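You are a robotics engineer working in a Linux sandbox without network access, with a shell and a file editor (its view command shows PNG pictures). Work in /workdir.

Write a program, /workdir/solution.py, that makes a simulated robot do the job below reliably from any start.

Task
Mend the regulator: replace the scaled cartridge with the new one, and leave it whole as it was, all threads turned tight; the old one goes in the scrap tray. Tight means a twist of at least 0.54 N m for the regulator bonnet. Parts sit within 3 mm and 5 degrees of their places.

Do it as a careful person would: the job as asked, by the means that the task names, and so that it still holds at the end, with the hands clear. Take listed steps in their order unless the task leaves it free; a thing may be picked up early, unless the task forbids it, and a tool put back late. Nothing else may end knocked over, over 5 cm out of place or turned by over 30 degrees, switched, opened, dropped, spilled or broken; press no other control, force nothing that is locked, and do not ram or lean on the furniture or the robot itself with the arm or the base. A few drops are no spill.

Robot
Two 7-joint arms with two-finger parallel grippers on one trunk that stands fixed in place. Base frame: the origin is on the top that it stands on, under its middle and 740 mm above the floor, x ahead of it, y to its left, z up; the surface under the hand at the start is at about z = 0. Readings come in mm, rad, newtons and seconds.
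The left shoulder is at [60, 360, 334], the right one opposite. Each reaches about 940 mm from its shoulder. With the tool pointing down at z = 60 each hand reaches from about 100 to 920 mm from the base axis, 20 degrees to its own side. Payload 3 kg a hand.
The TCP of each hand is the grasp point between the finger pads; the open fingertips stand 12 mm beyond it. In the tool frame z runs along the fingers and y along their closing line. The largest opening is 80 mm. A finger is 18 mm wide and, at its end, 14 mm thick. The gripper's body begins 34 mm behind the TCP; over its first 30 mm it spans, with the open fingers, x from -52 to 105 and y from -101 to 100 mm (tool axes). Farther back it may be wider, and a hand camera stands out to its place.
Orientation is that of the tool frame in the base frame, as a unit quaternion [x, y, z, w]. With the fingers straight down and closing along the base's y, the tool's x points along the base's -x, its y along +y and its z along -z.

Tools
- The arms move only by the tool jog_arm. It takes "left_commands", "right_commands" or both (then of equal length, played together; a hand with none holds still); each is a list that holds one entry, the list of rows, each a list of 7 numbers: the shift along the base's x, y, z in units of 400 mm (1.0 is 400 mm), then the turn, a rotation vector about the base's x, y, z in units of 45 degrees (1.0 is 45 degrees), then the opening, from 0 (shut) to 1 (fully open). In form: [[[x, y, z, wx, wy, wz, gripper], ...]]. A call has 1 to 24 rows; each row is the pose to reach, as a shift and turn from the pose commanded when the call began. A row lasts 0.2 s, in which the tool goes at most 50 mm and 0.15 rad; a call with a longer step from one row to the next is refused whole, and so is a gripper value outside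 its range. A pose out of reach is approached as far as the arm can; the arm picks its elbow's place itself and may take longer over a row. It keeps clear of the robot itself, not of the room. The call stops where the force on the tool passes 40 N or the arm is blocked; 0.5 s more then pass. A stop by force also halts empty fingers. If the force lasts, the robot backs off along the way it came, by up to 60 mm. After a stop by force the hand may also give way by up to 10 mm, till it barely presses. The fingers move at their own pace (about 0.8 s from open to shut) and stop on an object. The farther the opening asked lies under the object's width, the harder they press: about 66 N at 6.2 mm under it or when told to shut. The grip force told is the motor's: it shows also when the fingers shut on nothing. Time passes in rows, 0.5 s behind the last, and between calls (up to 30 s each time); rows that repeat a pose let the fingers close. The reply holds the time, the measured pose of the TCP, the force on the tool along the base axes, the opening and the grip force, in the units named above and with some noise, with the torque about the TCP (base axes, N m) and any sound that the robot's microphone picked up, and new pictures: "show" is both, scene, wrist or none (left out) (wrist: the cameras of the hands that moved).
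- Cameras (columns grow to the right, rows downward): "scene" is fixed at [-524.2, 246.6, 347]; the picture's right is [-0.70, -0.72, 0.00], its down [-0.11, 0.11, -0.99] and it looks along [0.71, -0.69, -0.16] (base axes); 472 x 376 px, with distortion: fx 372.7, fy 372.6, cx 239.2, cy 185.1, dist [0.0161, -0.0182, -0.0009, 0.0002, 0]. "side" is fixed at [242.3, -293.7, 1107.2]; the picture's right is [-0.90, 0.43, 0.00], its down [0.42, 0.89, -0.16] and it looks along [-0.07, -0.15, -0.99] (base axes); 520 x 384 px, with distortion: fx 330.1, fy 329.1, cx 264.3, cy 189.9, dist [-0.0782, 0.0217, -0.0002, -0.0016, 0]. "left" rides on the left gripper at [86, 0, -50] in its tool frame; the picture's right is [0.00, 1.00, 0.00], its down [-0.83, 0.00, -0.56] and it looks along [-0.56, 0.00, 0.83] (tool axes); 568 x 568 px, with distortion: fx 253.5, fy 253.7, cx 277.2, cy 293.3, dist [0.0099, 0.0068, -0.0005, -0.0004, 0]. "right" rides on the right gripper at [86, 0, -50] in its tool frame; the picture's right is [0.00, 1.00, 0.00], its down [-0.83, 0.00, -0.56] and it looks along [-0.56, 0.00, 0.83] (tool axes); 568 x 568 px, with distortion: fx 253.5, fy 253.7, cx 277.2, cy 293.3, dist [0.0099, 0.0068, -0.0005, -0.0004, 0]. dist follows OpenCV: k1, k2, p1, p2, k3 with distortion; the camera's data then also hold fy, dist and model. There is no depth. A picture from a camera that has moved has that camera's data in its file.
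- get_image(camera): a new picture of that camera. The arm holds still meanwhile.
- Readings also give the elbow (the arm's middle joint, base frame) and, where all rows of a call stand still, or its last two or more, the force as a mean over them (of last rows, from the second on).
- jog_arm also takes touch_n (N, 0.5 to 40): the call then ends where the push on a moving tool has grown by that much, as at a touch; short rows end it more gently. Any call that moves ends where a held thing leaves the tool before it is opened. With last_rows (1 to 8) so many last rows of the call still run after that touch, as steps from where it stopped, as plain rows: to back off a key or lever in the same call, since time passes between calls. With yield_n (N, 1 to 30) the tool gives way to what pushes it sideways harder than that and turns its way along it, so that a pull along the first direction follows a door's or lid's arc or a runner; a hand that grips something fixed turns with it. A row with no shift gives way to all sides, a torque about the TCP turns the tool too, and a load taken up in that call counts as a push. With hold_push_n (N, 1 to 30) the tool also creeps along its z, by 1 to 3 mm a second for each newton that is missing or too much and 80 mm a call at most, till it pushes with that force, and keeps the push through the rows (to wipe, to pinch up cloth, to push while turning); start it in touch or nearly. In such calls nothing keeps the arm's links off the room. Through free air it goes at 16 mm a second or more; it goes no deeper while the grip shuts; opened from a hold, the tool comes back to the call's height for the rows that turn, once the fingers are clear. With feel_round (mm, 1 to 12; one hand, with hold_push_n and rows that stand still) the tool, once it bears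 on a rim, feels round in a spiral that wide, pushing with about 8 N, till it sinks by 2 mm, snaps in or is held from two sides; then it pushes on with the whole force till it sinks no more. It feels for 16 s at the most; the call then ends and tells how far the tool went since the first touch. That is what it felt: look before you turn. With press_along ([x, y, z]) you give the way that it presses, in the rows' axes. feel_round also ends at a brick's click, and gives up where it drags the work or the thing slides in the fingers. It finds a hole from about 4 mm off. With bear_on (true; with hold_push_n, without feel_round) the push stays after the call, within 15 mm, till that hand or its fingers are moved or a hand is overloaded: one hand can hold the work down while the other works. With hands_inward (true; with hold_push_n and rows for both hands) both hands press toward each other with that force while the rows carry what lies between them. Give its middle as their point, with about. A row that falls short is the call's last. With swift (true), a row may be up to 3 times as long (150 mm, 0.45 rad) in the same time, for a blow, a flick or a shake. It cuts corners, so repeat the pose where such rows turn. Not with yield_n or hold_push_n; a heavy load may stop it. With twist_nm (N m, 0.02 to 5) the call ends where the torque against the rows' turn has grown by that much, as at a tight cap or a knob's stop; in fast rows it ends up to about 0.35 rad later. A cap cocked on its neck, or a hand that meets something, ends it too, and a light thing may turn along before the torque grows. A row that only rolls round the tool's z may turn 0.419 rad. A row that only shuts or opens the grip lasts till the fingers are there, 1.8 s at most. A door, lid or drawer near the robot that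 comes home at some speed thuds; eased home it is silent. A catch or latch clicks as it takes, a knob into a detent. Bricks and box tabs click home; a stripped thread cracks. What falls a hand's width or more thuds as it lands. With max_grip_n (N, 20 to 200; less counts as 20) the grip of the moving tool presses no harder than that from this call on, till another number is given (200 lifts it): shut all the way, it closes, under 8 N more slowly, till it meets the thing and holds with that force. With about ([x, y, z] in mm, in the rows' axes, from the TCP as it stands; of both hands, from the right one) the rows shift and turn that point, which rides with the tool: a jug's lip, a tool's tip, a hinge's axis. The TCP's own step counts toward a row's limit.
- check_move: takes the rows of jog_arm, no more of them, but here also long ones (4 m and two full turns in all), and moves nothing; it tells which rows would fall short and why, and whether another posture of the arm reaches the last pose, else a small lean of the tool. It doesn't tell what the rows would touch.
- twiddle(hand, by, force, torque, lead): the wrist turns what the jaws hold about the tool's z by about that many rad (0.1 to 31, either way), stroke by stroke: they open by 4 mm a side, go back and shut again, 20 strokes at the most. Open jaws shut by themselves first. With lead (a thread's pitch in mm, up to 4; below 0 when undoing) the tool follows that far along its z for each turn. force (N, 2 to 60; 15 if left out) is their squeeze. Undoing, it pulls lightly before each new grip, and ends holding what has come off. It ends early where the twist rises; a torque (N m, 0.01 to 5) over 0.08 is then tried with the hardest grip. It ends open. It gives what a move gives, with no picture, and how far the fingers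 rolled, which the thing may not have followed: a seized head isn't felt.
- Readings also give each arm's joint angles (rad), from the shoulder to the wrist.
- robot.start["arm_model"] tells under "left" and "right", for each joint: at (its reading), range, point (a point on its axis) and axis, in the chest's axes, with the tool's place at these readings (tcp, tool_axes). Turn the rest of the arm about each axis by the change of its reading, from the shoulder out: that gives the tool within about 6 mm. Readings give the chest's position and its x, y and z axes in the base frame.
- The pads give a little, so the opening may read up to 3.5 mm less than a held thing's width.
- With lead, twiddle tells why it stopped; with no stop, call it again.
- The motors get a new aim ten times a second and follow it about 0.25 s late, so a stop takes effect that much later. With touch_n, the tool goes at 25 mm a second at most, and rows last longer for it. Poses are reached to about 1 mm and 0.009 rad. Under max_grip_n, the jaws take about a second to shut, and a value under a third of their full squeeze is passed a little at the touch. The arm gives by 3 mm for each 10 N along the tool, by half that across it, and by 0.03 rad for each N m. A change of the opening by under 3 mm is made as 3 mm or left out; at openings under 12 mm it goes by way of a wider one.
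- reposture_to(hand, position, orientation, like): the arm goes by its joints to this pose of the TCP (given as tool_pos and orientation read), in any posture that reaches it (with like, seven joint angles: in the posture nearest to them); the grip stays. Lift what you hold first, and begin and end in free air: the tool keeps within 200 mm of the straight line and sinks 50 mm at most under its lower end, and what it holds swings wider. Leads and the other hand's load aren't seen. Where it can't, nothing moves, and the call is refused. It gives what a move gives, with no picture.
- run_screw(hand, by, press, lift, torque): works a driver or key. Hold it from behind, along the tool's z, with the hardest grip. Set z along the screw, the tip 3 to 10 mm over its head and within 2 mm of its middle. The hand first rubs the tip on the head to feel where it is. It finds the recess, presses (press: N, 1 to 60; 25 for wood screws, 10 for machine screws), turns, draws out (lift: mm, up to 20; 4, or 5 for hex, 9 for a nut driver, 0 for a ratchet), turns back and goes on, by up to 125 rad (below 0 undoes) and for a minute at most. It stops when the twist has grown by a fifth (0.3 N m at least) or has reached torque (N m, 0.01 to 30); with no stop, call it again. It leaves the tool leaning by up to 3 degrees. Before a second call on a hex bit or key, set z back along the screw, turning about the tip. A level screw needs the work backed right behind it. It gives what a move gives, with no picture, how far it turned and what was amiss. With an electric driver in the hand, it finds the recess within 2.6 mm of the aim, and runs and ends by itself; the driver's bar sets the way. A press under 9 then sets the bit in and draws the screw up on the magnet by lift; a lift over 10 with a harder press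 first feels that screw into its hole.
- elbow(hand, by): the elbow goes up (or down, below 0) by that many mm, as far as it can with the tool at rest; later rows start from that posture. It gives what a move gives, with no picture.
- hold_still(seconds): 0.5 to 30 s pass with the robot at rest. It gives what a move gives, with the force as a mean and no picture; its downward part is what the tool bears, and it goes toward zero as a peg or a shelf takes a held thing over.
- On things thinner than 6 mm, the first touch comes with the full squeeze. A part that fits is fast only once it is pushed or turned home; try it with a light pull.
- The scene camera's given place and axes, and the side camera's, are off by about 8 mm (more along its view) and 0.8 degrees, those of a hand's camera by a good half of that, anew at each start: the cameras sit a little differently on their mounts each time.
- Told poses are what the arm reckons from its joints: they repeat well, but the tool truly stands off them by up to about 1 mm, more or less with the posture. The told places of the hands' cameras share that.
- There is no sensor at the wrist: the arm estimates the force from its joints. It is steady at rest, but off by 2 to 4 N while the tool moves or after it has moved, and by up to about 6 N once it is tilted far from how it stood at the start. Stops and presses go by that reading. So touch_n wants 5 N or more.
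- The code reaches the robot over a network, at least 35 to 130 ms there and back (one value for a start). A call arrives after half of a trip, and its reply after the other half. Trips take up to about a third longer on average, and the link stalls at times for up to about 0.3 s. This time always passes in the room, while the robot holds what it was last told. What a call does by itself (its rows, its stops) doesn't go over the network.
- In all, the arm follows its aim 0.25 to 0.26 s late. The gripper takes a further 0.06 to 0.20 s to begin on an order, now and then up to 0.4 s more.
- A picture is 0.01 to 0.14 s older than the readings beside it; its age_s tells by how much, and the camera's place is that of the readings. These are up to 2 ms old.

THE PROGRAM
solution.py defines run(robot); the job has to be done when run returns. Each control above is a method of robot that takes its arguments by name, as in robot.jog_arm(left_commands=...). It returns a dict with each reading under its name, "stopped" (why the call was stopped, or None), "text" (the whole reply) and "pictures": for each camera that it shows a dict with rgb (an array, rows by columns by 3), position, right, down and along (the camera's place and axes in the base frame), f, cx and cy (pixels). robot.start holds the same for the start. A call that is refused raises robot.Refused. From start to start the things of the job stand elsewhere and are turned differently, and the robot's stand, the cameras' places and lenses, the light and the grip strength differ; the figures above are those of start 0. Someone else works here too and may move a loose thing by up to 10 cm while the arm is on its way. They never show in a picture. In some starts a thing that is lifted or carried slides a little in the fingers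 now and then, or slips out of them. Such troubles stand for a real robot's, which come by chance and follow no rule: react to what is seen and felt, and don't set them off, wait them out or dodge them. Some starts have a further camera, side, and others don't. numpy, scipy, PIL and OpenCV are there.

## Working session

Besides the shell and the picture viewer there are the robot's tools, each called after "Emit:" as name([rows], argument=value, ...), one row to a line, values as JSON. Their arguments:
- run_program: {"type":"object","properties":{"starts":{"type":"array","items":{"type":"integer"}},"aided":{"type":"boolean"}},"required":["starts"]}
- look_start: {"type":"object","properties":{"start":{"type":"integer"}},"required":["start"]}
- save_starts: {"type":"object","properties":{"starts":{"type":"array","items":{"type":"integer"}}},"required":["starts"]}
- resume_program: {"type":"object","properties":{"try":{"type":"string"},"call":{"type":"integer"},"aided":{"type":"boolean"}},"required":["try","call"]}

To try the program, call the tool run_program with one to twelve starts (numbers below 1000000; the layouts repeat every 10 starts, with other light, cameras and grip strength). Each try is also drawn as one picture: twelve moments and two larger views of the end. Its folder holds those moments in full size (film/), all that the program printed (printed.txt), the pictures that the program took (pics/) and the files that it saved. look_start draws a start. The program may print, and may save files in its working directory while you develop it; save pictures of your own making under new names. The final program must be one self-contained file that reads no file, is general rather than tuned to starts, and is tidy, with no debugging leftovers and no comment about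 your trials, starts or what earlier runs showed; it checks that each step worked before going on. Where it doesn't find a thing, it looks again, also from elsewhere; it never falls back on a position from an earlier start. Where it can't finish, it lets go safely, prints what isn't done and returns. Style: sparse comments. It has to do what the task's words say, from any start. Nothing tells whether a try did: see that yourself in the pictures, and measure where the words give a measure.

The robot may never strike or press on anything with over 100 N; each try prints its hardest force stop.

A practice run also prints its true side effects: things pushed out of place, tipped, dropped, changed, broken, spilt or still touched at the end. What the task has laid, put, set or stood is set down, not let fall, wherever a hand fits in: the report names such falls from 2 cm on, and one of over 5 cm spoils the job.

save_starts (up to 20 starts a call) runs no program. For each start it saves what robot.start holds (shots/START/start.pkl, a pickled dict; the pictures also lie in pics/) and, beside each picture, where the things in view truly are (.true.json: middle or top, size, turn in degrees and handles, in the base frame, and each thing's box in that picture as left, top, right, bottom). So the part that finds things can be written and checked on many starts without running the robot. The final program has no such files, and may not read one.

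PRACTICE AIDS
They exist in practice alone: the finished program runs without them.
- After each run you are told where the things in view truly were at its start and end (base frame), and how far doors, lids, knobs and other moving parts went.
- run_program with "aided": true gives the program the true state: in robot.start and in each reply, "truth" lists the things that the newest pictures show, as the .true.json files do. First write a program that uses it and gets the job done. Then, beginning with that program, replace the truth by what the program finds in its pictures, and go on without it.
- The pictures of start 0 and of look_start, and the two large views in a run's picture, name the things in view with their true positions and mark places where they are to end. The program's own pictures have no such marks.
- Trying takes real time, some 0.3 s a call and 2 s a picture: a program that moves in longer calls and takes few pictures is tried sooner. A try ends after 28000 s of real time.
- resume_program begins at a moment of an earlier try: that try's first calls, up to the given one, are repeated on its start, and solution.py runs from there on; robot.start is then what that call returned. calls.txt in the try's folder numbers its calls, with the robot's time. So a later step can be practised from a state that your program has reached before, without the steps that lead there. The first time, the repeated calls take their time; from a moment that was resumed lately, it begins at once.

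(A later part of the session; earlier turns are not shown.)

```bash
cd /workdir; ls; wc -l src/*.py dev/*; cat dev/build.sh; cat src/a_head.py src/b_plan.py
```

```text
__pycache__
dev
pics
runs
shots
solution.py
src
start0
view
    68 src/a_head.py
   258 src/b_plan.py
   142 src/c_hand.py
   123 src/d_1view.py
   143 src/d_2things.py
   126 src/d_3bench.py
   479 src/e_job.py
    62 dev/base.py
     8 dev/build.sh
    57 dev/data.py
    24 dev/e1.py
    26 dev/e2.py
    22 dev/e3.py
    35 dev/e4.py
    26 dev/e5.py
    53 dev/e6.py
    59 dev/geo.py
    82 dev/hooks.py
    63 dev/kin.py
     7 dev/lay.py
     2 dev/log.sh
    17 dev/mont.py
    28 dev/t_dbg.py
    22 dev/t_plan.py
    42 dev/truth_eyes.py
  1974 total
#!/bin/bash
cd /workdir
case $1 in
 truth) cat src/a_head.py src/b_plan.py src/c_hand.py dev/truth_eyes.py src/e_job.py dev/hooks.py > solution.py;;
 dev) cat src/a_head.py src/b_plan.py src/c_hand.py src/d_*.py src/e_job.py dev/hooks.py $2 > solution.py;;
 final) cat src/a_head.py src/b_plan.py src/c_hand.py src/d_*.py src/e_job.py > solution.py;;
esac
python3 -m py_compile solution.py
"""Replaces the cartridge of a pressure regulator. Lengths are in mm, angles in rad."""
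from collections import namedtuple

import cv2
import numpy as np
from scipy.optimize import least_squares
from scipy.spatial.transform import Rotation

UP = np.array([0.0, 0.0, 1.0])
TURN = 2 * np.pi
UPRIGHT = np.pi / 2
HOVER = 215.0
LEAD = 2.0
THREAD_START = 71.0
TIGHT = 0.82
SEARCH = [np.array([np.cos(a), np.sin(a), 0]) * r for r, n in ((0, 1), (1.6, 6), (3.2, 12)) for a in np.arange(n) * TURN / n]


class Trouble(Exception):
    """A step did not work."""


def spin(yaw):
    return Rotation.from_rotvec(np.multiply.outer(yaw, UP)).as_matrix()


def down(yaw, lean=0.0):
    """Fingers down; a positive lean lifts the camera's side of the hand."""
    return spin(yaw) @ Rotation.from_rotvec([0, lean + np.pi, 0]).as_matrix()


def wrap(angle):
    return (angle + np.pi) % TURN - np.pi


def at(xy, z):
    return np.array([xy[0], xy[1], z], float)


def norm(v):
    return np.sqrt(np.einsum('...i,...i', v, v))


def unit(v):
    return v / np.maximum(norm(v), 1e-9)[..., None]


def placed(points, pose):
    """Points of a thing's own frame in the base frame; pose is x, y, yaw."""
    return np.asarray(points, float) @ spin(pose[2]).T + at(pose, 0)


# A part is round, with profile as (height, radius) pairs. The fingers take it at the height hold, where it has this width;
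# seat is its foot's height in the regulator. A stance is the rise of its axis and the height of the held point over the bench.
Part = namedtuple('Part', 'name radius height width opening hold seat profile colour stances')
BONNET = Part('bonnet', 28, 82, 33.8, 54, 56, 65, ((0.8, 27.5), (13.4, 28), (60, 17.7), (75.6, 8.9), (81.8, 3.1)), 'brass',
              ((UPRIGHT, 56), (-0.21, 18)))
SPRING = Part('spring', 12, 42, 24.3, 48, 33, 78, ((1, 12), (41, 12)), 'grey', ((UPRIGHT, 33), (0, 12)))
OLD = Part('old cartridge', 20, 56, 14.5, 44, 53.5, 38, ((-1, 13), (36.6, 19.5), (38.8, 19.4), (54.6, 8.3)), 'thing',
           ((UPRIGHT, 53.5), (0.15, 22)))
NEW = OLD._replace(name='new cartridge', colour='grey')

# Where a part's held point is, and which way its axis runs from foot to top.
Place = namedtuple('Place', 'xy yaw rise z')


def axis_of(yaw, rise):
    return spin(yaw) @ [np.cos(rise), 0, np.sin(rise)]

# Kinematics, obstacles and planning

class Arm:
    """An arm's kinematics, with balls that cover its links and its hand."""

    def __init__(self, start, name):
        model = start['arm_model'][name]
        chest, axes = np.array(start['chest position']), np.array(start['chest axes'])
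        self.zero = np.array(model['at'])
        self.low, self.high = np.array(model['range']).T
        self.point = np.array(model['point']) @ axes + chest
        self.axis = unit(np.array(model['axis']) @ axes)
        self.tcp = np.array(model['tcp']) @ axes + chest
        self.tool = Rotation.from_matrix((np.array(model['tool_axes']) @ axes).T).as_matrix()
        self.cross = np.cross(np.eye(3), self.axis[:, None])
        self.shoulder, elbow, wrist = self.point[[1, 3, 5]]
        upper = unit(self.point[2] - self.shoulder)
        fore = self.axis[4] * np.sign(self.axis[4] @ (wrist - elbow))
        side = self.axis[5] * (-1 if name == 'left' else 1)
        rods = [(1, self.shoulder - 60 * self.axis[1], self.shoulder + 60 * self.axis[1], 65, 3),
                (1, self.shoulder - 165 * UP, self.shoulder - 100 * UP, 68, 2),
                (2, self.shoulder + 90 * upper, self.shoulder + 225 * upper, 62, 3),
                (3, elbow - 55 * self.axis[3], elbow + 55 * self.axis[3], 60, 3),
                (4, wrist - 310 * fore, wrist - 215 * fore, 60, 3),
                (5, wrist - 160 * fore + 65 * side, wrist - 60 * fore + 85 * side, 42, 3),
                (5, wrist + 80 * side, wrist, 52, 3)]
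        hand = [(6, (0, 0, -242), (0, 0, -142), 50, 3), (7, (0, 0, -110), (0, 0, -110), 48, 1),
                (7, (0, -68, -80), (0, 68, -80), 33, 5),
                (7, (-11, -82, -54), (-11, 82, -54), 20, 7), (7, (11, -82, -54), (11, 82, -54), 20, 7),
                (7, (48, 0, -72), (86, 0, -56), 22, 3), (7, (-33, 0, -56), (-33, 0, -56), 21, 1),
                (7, (0, -38, -22), (0, 38, -22), 15, 2), (7, (0, -32, 0), (0, 32, 0), 13, 2),
                (7, (0, 0, 0), (0, 0, 32), 27, 2)]
        rods += [(link, self.tcp + self.tool @ a, self.tcp + self.tool @ b, r, n) for link, a, b, r, n in hand]
        self.link = np.concatenate([[link] * n for link, _, _, _, n in rods])
        self.ball = np.concatenate([np.linspace(a, b, n) for _, a, b, _, n in rods])
        self.radius = np.concatenate([[float(r)] * n for _, _, _, r, n in rods])
        from_end = np.arange(len(self.link))[::-1]
        self.load, self.finger = from_end < 2, (from_end >= 2) & (from_end < 6)
        self.pairs = np.nonzero((self.link[:, None] <= 2) & (self.link >= 5) | (self.link[:, None] == 3) & (self.link >= 6))

    def frames(self, q):
        turn = np.atleast_2d(q) - self.zero
        sin, cos = np.sin(turn)[..., None, None], np.cos(turn)[..., None, None]
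        step = np.eye(3) + sin * self.cross + (1 - cos) * (self.cross @ self.cross)
        rot, shift = np.tile(np.eye(3), (len(turn), 8, 1, 1)), np.zeros((len(turn), 8, 3))
        for j in range(7):
            rot[:, j + 1] = rot[:, j] @ step[:, j]
            shift[:, j + 1] = shift[:, j] + (rot[:, j] - rot[:, j + 1]) @ self.point[j]
        return rot, shift

    def pose(self, q):
        tcp, tool, _ = self.motion(q)
        return tcp[0], tool[0]

    def balls(self, q):
        rot, shift = self.frames(q)
        return np.einsum('nkij,kj->nki', rot[:, self.link], self.ball) + shift[:, self.link]

    def motion(self, q):
        """The tool's pose, and its motion by each joint with 300 mm counted as one rad."""
        rot, shift = self.frames(q)
        tcp = rot[:, 7] @ self.tcp + shift[:, 7]
        axis = np.einsum('nkij,kj->nki', rot[:, :7], self.axis)
        point = np.einsum('nkij,kj->nki', rot[:, :7], self.point) + shift[:, :7]
        return tcp, rot[:, 7] @ self.tool, np.concatenate([np.cross(axis, tcp[:, None] - point) / 300, axis], 2)

    def agility(self, q):
        return np.linalg.svd(self.motion(q)[2], compute_uv=False)[:, -1]

    def solve(self, q, position, orientation, rounds):
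        """Least joint motion from the postures q to a pose; also gives what was left to go."""
        q = np.array(np.atleast_2d(q), float)
        for _ in range(rounds):
            tcp, tool, moves = self.motion(q)
            turn = Rotation.from_matrix(orientation @ tool.transpose(0, 2, 1)).as_rotvec()
            error = np.concatenate([(position - tcp) / 300, turn], 1)
            step = (moves @ np.linalg.solve(moves.transpose(0, 2, 1) @ moves + 1e-4 * np.eye(6), error[..., None]))[..., 0]
            q = np.clip(q + step / np.maximum(1, 2 * abs(step).max(1))[:, None], self.low, self.high)
        return q, 300 * norm(error)


def box(pose, low, high):
    middle, half = np.add(low, high) / 2, np.subtract(high, low) / 2
    rot = spin(pose[2])

    def distance(p):
        out = abs((p - at(pose, 0)) @ rot - middle) - half
        return norm(np.maximum(out, 0)) + np.minimum(out.max(-1), 0)
    return distance


def pillar(xy, radius, top):
    def distance(p):
        side, above = norm(p[..., :2] - xy[:2]) - radius, p[..., 2] - top
        return np.hypot(np.maximum(side, 0), np.maximum(above, 0)) + np.minimum(np.maximum(side, above), 0)
    return distance


def rod(a, b, radius):
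    a, along = np.array(a, float), np.subtract(b, a)

    def distance(p):
        share = np.clip((p - a) @ along / (along @ along), 0, 1)
        return norm(p - a - share[..., None] * along) - radius
    return distance


def union(*shapes):
    return lambda p: np.min([shape(p) for shape in shapes], 0)


def leaflet_shape(pose):
    body, face = box(pose, (-100, -214, 0), (100, 214, 268)), spin(pose[2]) @ [-0.892, 0, 0.451]
    return lambda p: np.maximum(body(p), (p - at(pose, 0)) @ face - 90)


def regulator_shape(pose):
    return union(box(pose, (-25, -138, 0), (25, 138, 68)), pillar(pose, 29, 78))


def part_shape(part, place):
    heights, radii = np.array(part.profile, float).T
    centres = at(place.xy, place.z) + np.outer(heights - part.hold, axis_of(place.yaw, place.rise))
    return lambda p: (norm(p[..., None, :] - centres) - radii).min(-1)


def walls_shape(pose):
    """The walls behind and beside the bench, with their pipes; pose is the regulator's."""
    return union(box(pose, (450, -3000, 0), (3000, 3000, 3000)), box(pose, (390, -3000, 580), (3000, 3000, 900)),
                 box(pose, (-3000, -3000, 0), (3000, -770, 3000)))


def stand_shape(arms):
    origin = np.zeros(3)
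    feet = [box(at(arm.shoulder, 0), low, high) for arm in arms
            for low, high in (((-155, -95, 0), (75, 95, 25)), ((-150, -70, 0), (65, 70, 140)))]
    return union(pillar(origin, 56, 85), box(origin, (-112, -37, 60), (57, 37, 114)), rod((0, 0, 100), (-180, 0, 1000), 24),
                 box(origin, (-300, -130, 900), (-40, 130, 1200)), *feet)


Station = namedtuple('Station', 'q xy yaw lean sweep room')


class Planner:
    """Finds postures and joint paths for one arm that keep clear of the room and the other arm."""

    def __init__(self, arm, shapes, other, loaded=False):
        self.arm, self.shapes = arm, shapes
        self.used = ~arm.load | loaded
        self.others = other[0].balls(other[1])[0][~other[0].load], other[0].radius[~other[0].load]
        self.random = np.random.default_rng(int(1e4 * abs(other[1]).sum()) + len(shapes))

    def room(self, q, touch=None):
        """Clearance of the postures q. At work the hand may come close to the bench and to the things named in touch."""
        arm = self.arm
        balls = arm.balls(q)
        centres, radii = self.others
        squares = (balls ** 2).sum(-1)[..., None] + (centres ** 2).sum(-1) - 2 * balls @ centres.T
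        gaps = {name: shape(balls) - arm.radius for name, shape in self.shapes.items()}
        gaps['other arm'] = (np.sqrt(abs(squares)) - radii).min(-1) - arm.radius - 10
        gaps['bench'] = balls[..., 2] - arm.radius - (75 if touch is None else np.array([75] * 6 + [25, 0])[arm.link])
        for name in () if touch is None else gaps.keys() & {'bench', *touch}:
            gaps[name] = np.where(arm.finger | arm.load, np.inf, gaps[name] * np.where(arm.link == 7, 4, 1))
        gap = (np.min(list(gaps.values()), 0) - np.where(arm.link < 6, 12, 0))[:, self.used & (arm.link > 1)].min(1)
        a, b = arm.pairs
        own = (norm(balls[:, a] - balls[:, b]) - arm.radius[a] - arm.radius[b])[:, self.used[b]].min(1)
        limits = np.minimum(q - arm.low, arm.high - q).reshape(-1, 7).min(1)
        return np.minimum.reduce([gap, own, 250 * limits])

    def follow(self, q, poses, touch, agility=0.07):
        """Clearance along straight moves through the poses, and the postures at their end."""
        room = self.room(q, touch)
        for position, orientation in poses:
            ahead, miss = self.arm.solve(q, position, orientation, 4)
            jump = abs(ahead - q).max(1)
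            room = np.minimum.reduce([room, self.room(ahead, touch), 200 - 200 * miss, 200 * (0.9 - jump),
                                      250 * (self.arm.agility(ahead) - agility)])
            q = ahead
        return room, q

    def seeds(self, position, count):
        arm = self.arm
        q = self.random.normal([0, 0, 0, 2.2, 0, 1.2, -0.8], [0.9, 0.7, 0.9, 0.5, 0.9, 0.5, 1.5], (count, 7))
        aim = position - arm.shoulder
        q[:, 0] += np.arctan2(aim[1], aim[0]) * np.sign(arm.axis[0, 2])
        return np.clip(q, arm.low + 0.1, arm.high - 0.1)

    def best(self, near, position, yaw, lean, judge):
        """Evolves postures for a position, and the yaw if none is given; gives the best one's yaw and what judge said of it."""
        arm, random, loose = self.arm, self.random, yaw is None
        q = np.vstack([self.seeds(position, 260), near + random.normal(0, 0.2, (60, 7))])
        yaws = random.uniform(-np.pi, np.pi, len(q)) if loose else np.full(len(q), yaw)
        pool = []
        for spread, rounds in ((0.3, 25), (0.2, 9), (0.12, 7), (0.06, 6), (0, 6)):
            q, miss = arm.solve(q, position, down(yaws, lean), rounds)
            q, yaws = q[miss < 0.5], yaws[miss < 0.5]
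            if len(q):
                room, end = judge(q, yaws)
                merit = np.minimum(room, 35) + 0.05 * np.minimum(room, 90) - 2.5 * norm((end - near) * [1, 1, 1, 1, 1, 1, 0.4])
                pool = sorted(pool + list(zip(merit, q, yaws, room, end)), key=lambda entry: -entry[0])[:24]
            if not pool:
                return 0.0, -np.inf, near
            parents = [pool[i % len(pool)] for i in range(96)]
            q = np.array([entry[1] for entry in parents]) + random.normal(0, spread, (96, 7))
            yaws = np.array([entry[2] for entry in parents]) + random.normal(0, spread * loose, 96)
        return pool[0][2:]

    def station(self, near, position, touch, yaw=None, lean=0.0, sweep=0.0):
        """A posture from which the hand can go straight down to a position, and turn there by half of sweep either way."""
        def judge(q, yaws):
            heights = np.linspace(position[2], max(position[2], HOVER), 5)[1:]
            room, top = self.follow(q, [(at(position, z), down(yaws, lean)) for z in heights], touch)
            for way in (-0.5, 0.5) if sweep else ():
                turns = way * np.linspace(0, sweep, int(sweep / 0.7) + 2)[1:]
                room = np.minimum(room, self.follow(q, [(position, down(yaws + turn)) for turn in turns], touch)[0])
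            return np.minimum(room, self.room(top)), top
        yaw, room, q = self.best(near, position, yaw, lean, judge)
        return Station(q, position[:2], yaw, lean, sweep, room)

    def free(self, a, b, margin):
        return self.room(np.linspace(a, b, int(abs(b - a).max() / 0.04) + 2)).min() >= margin

    def path(self, start, goal):
        """Joint waypoints from start to goal, found by two trees that grow toward each other."""
        ends = self.room(np.array([start, goal])).min()
        for margin, tries in ((min(32, ends - 1), 150), (min(20, ends - 3), 300), (min(8, ends - 6), 1000)):
            if self.free(start, goal, margin):
                return [goal]
            trees = [[[start]], [[goal]]]
            for n in range(tries):
                grown, other = trees[n % 2], trees[1 - n % 2]
                aim = start + self.random.uniform() * (goal - start) + self.random.normal(0, 0.3 + n / 600, 7)
                branch = self.grow(grown, np.clip(aim, self.arm.low, self.arm.high), margin)
                if branch:
                    meeting = self.grow(other, branch[-1], margin)
                    if meeting and np.allclose(meeting[-1], branch[-1]):
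                        way = branch + meeting[-2::-1]
                        return self.shorten(way[::-1] if n % 2 else way, margin)
        raise Trouble('no clear path for the arm')

    def grow(self, tree, aim, margin):
        branch = tree[np.argmin(norm(np.array([branch[-1] for branch in tree]) - aim))]
        line = np.linspace(branch[-1], aim, int(abs(aim - branch[-1]).max() / 0.04) + 2)
        reach = np.cumprod(self.room(line) >= margin).sum()
        if reach < min(4, len(line)):
            return None
        tree.append(branch + [line[reach - 1 if reach == len(line) else reach - 2]])
        return tree[-1]

    def shorten(self, way, margin):
        dense = np.vstack([np.linspace(a, b, 4, endpoint=False) for a, b in zip(way, way[1:])] + [way[-1]])
        short, i = [], 0
        while i < len(dense) - 1:
            i = next((j for j in range(len(dense) - 1, i + 1, -1) if self.free(dense[i], dense[j], margin)), i + 1)
            short.append(dense[i])
        return short
```

```bash
cd /workdir; cat src/c_hand.py src/d_3bench.py
```

```text
# Moving a hand

class Refusal(Trouble):
    """The robot did not take a call."""


class Hand:
    """One arm with its gripper and camera; readings is shared by both and always holds the latest reply."""

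    def __init__(self, robot, name, readings):
        self.robot, self.name, self.readings = robot, name, readings
        self.arm = Arm(robot.start, name)
        self.opening, self.aim, self.aim_rot = min(self.gap, 80), self.pos, self.rot
        self.part = self.grasp = self.lost = None
        camera = robot.start['pictures'][name]
        self.camera_place = (camera['position'] - self.pos) @ self.rot
        self.camera_axes = np.array([camera[key] for key in ('right', 'down', 'along')]) @ self.rot
        self.mount = np.zeros(6)
        self.rest = None

    def read(self, key):
        return np.array(self.readings[f'{self.name}_{key}'], float)

    pos = property(lambda self: self.read('tool_pos'))
    rot = property(lambda self: Rotation.from_quat(self.read('orientation')).as_matrix())
    yaw = property(lambda self: np.arctan2(-self.rot[0, 1], self.rot[1, 1]))
    q = property(lambda self: self.read('joint angles'))
    gap = property(lambda self: float(self.read('finger_gap')))
    force = property(lambda self: self.read('force'))
    twist = property(lambda self: self.read('ft_torque')[2])

    def call(self, control, **arguments):
        try:
            reply = getattr(self.robot, control)(**arguments)
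        except self.robot.Refused as refusal:
            raise Refusal(f'a move was refused ({refusal})')
        self.readings.update(reply)
        if reply['stopped']:
            self.aim, self.aim_rot = self.pos, self.rot
        if self.part and self.gap < self.part.width / 2:
            self.lost, self.part = self.part, None
            raise Trouble(f'the {self.lost.name} slipped out of the fingers')
        return reply['stopped']

    def jog(self, shifts, turns, **options):
        """Rows of shifts and turns from the aim, which is the pose last commanded; gives the reason of a stop."""
        rows = [[*map(float, shift / 400), *map(float, turn / (np.pi / 4)), self.opening / 80] for shift, turn in zip(shifts, turns)]
        self.aim = self.aim + shifts[-1]
        self.aim_rot = Rotation.from_rotvec(turns[-1]).as_matrix() @ self.aim_rot
        return self.call('jog_arm', **{f'{self.name}_commands': [rows]}, **options)

    def tie_aim(self):
        """Without a load the hand stands within a hair of its aim."""
        self.aim = np.clip(self.aim, self.pos - 0.7, self.pos + 0.7)
        turn = Rotation.from_matrix(self.aim_rot @ self.rot.T).as_rotvec()
        self.aim_rot = Rotation.from_rotvec(np.clip(turn, -0.007, 0.007)).as_matrix() @ self.rot

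    def shift(self, by, turn=(0, 0, 0), step=35.0, turn_step=0.13, **options):
        count = int(max(norm(np.array(by, float)) / step, norm(np.array(turn, float)) / turn_step)) + 1
        for first in range(0, count, 22):
            shares = np.arange(1, min(22, count - first) + 1) / count
            shares = np.append(shares, shares[-1])
            stopped = self.jog(np.outer(shares, by), np.outer(shares, turn), **options)
            if stopped:
                return stopped
        return None

    def toward(self, position, orientation, **options):
        return self.shift(position - self.aim, Rotation.from_matrix(orientation @ self.aim_rot.T).as_rotvec(), **options)

    def go(self, position, orientation, within=2.0, **options):
        """A straight move through free air."""
        for _ in range(3):
            stopped = self.toward(position, orientation, **options)
            if stopped:
                raise Trouble(f'the {self.name} hand was stopped on its way ({stopped})')
            self.tie_aim()
            if norm(position - self.aim) < within:
                return
        if norm(position - self.aim) > 3:
            raise Trouble(f'the {self.name} hand did not reach its aim')

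    def feel(self, position, orientation, force=6.0, step=4.0, expected=np.inf):
        """Goes down until it touches at the expected height, or twice at another; False if the way was free."""
        for _ in range(6):
            if not self.toward(position, orientation, step=step, touch_n=force):
                return False
            if abs(self.pos[2] - expected) < 1.8:
                break
            expected, step = self.pos[2], 1.5
            self.aim[:2] = position[:2]
            self.shift(2.5 * UP)
        return True

    def set_opening(self, opening):
        self.opening = float(min(opening, 80))
        if opening:
            self.part = None
        self.jog(np.zeros((3, 3)), np.zeros((3, 3)))

    def rise(self):
        self.go(at(self.aim, max(self.pos[2], HOVER)), self.aim_rot, within=5)

    def grip(self, part):
        self.set_opening(0)
        if abs(self.gap - part.width) > 3:
            self.lost = part
            self.set_opening(part.opening)
            raise Trouble(f'the fingers did not find the {part.name}')
        self.part = part

    def travel(self, planner, goal):
        """Goes by the joints along a planned path, and plans again where the arm has strayed from it."""
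        for _ in range(10):
            last = self.q
            for corner in planner.path(last, goal):
                count = int(max(abs(corner - last)[:6].max() / 0.6, abs(corner - last)[6] / 1.2)) + 1
                if not all(self.step(planner, q) for q in np.linspace(last, corner, count + 1)[1:]):
                    break
                last = corner
            if norm(self.pos - self.arm.pose(goal)[0]) < 5 and abs(self.q - goal).max() < 0.7:
                return
        raise Trouble(f'the {self.name} arm did not keep to its path')

    def step(self, planner, q):
        position, orientation = self.arm.pose(q)
        try:
            stopped = self.call('reposture_to', hand=self.name, position=position.tolist(), like=q.tolist(),
                                orientation=Rotation.from_matrix(orientation).as_quat().tolist())
        except Refusal:
            # Close to the robot itself only plain moves are taken.
            poses = [self.arm.pose(between) for between in np.linspace(self.q, q, 4)[1:]]
            if planner.follow(self.q, poses, None, -1)[0][0] < -5:
                raise
            for pose in poses:
                self.go(*pose)
        else:
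            if stopped:
                raise Trouble(f'the {self.name} arm was stopped on its way ({stopped})')
            self.aim, self.aim_rot = position, orientation
        return abs(self.q - q).max() < 0.35


class Bench:
    """What is known of the bench and the things on it. places holds the loose parts, also those in the regulator."""
    CELL = 8

    def __init__(self, hands):
        self.fixed = {'stand': stand_shape([hand.arm for hand in hands])}
        self.cells = grid((200, 0), 1000, self.CELL)
        self.regulator = self.tray = self.leaflet = self.bare = self.top = None
        self.places, self.stack, self.missing = {}, set(), {}

    @property
    def shapes(self):
        shapes = {**self.fixed, **{part.name: part_shape(part, place) for part, place in self.places.items()}}
        if self.regulator is not None:
            shapes['regulator'] = union(regulator_shape(self.regulator), *(shapes.pop(part.name) for part in self.stack))
            shapes['walls'] = walls_shape(self.regulator)
        if self.tray is not None:
            shapes['tray'] = box(self.tray, (-51, -66, 0), (51, 66, 26))
        if self.leaflet is not None:
            shapes['leaflet'] = leaflet_shape(self.leaflet)
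        return shapes

    def apart(self, places, but=()):
        """How far places on the bench are from the known things."""
        return union(*(shape for name, shape in self.shapes.items() if name not in but))(np.insert(places, 2, 15, -1))

    def inside(self, mask):
        """How deep each cell lies in a mask."""
        return cv2.distanceTransform(np.uint8(mask), cv2.DIST_L2, 3) * self.CELL

    def lookup(self, table, places):
        cell = np.clip(np.round((places[..., :2] - self.cells[0, 0]) / self.CELL).astype(int), 0, len(table) - 1)
        return table[cell[..., 0], cell[..., 1]]

    def put(self, part, place):
        self.take(part)
        self.places[part] = place

    def seat(self, part, foot):
        self.put(part, Place(self.regulator[:2], 0.0, UPRIGHT, foot + part.hold))
        self.stack.add(part)

    def take(self, part):
        self.places.pop(part, None)
        self.missing.pop(part, None)
        self.stack.discard(part)

    def lose(self, part, xy):
        self.take(part)
        self.missing[part] = xy

    def read(self, views):
        """Maps the bare mat and looks for the large things; True if all of them are found."""
        self.regulator = self.tray = self.leaflet = None
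        self.bare, seen = mat_map(views, self.cells)
        _, labels, stats, _ = cv2.connectedComponentsWithStats(cv2.morphologyEx(np.uint8(self.bare), cv2.MORPH_OPEN, disc(2)))
        areas = stats[1:, cv2.CC_STAT_AREA]
        if not len(areas):
            return False
        mat = np.uint8(np.isin(labels, 1 + np.nonzero(areas > 0.15 * areas.max())[0]))
        self.top = cv2.fillConvexPoly(np.zeros_like(mat), cv2.convexHull(cv2.findNonZero(mat)), 1) > 0
        depth = self.inside(self.top & ~self.bare) * seen

        def find(look, deep, yaws, least):
            score, pose = search(views, look, self.cells[(depth > deep) & (self.apart(self.cells, ['walls']) > 30)], yaws)
            near = grid(pose, 8, 4).reshape(-1, 2)
            return search(views, look, near, pose[2] + np.linspace(-0.1, 0.1, 5))[1] if score > least else None
        self.regulator = find(REGULATOR_LOOK, 25, np.arange(24) * np.pi / 24 - np.pi / 2, 0.36)
        self.leaflet = find(LEAFLET_LOOK, 50, np.arange(48) * TURN / 48, 0.25)
        if self.leaflet is not None:
            self.leaflet = trace(views, leaflet_rim, self.leaflet, 'white', (12, 6, 4))[0]
            if self.regulator is not None and (self.leaflet - self.regulator)[:2] @ axis_of(self.regulator[2], 0)[:2] < 0:
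                self.regulator[2] += np.pi
        self.tray = find(TRAY_LOOK, 25, np.arange(12) * np.pi / 12, 0.55)
        return all(pose is not None for pose in (self.regulator, self.tray, self.leaflet))

    def note_clutter(self):
        """Whatever else covers the mat counts as a low obstacle."""
        unknown = self.top & ~self.bare & (self.apart(self.cells) > 20) & (norm(self.cells - self.places[NEW].xy) > 60)
        side = self.inside(~cv2.morphologyEx(np.uint8(unknown), cv2.MORPH_OPEN, np.ones((2, 2))).astype(bool)) - self.CELL / 2
        self.fixed['clutter'] = lambda p: np.hypot(np.maximum(self.lookup(side, p), 0), np.maximum(p[..., 2] - 28, 0))

    def see_regulator(self, views):
        """Places the regulator more closely by its base plate."""
        places = grid(self.regulator, 16, 2).reshape(-1, 2)
        _, pose = search(views, REGULATOR_LOOK, places, self.regulator[2] + np.linspace(-0.1, 0.1, 5))
        pose, share = trace(views, plate_rim, pose, 'grey', (14, 8, 4, 3))
        if share < 0.15 or norm(pose[:2] - self.regulator[:2]) > 25:
            raise Trouble('the regulator is not seen clearly')
        self.move_regulator(pose)

    def move_regulator(self, pose):
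        self.regulator = pose
        for part in self.stack:
            self.places[part] = self.places[part]._replace(xy=pose[:2])

    def see_tray(self, view):
        """Gives how far the tray has moved."""
        places = grid(self.tray, 132, 4).reshape(-1, 2)
        score, pose = search([view], TRAY_LOOK, places, self.tray[2] + np.linspace(-0.75, 0.75, 13))
        if score < 0.3:
            raise Trouble('the scrap tray is not where it was')
        moved, self.tray = norm(pose[:2] - self.tray[:2]), pose
        return moved

    def vacant(self, places, but=()):
        """Those of the places that lie on the bench and that no known thing takes up."""
        places = places[self.lookup(self.top, places)]
        return places[self.apart(places, but) > 5]

    def is_bare(self, view, xy):
        mat, seen = mat_map([view], grid(xy, 40, 5))
        return (seen & ~mat).mean() < 0.12

    def spots(self, hands):
        """Places to park a part, those first that have the most free room round them for these hands."""
        shapes = self.shapes
        cells = self.cells[::2, ::2][((self.inside(self.bare) > 60) & (self.apart(self.cells) > 60))[::2, ::2]]
        tall = union(*(shapes[name] for name in ('stand', 'walls', 'leaflet') if name in shapes))
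        ease = [tall(np.insert(cells, 2, 150, 1)) - 110, self.apart(cells) - 10, self.lookup(self.inside(self.top), cells)]
        for hand in hands:
            reach = norm(cells - hand.arm.shoulder[:2])
            ease += [reach - 260, 800 - reach]
        return cells[np.argsort(norm(cells - self.regulator[:2]) / 10 - np.minimum(np.min(ease, 0), 115))]
```

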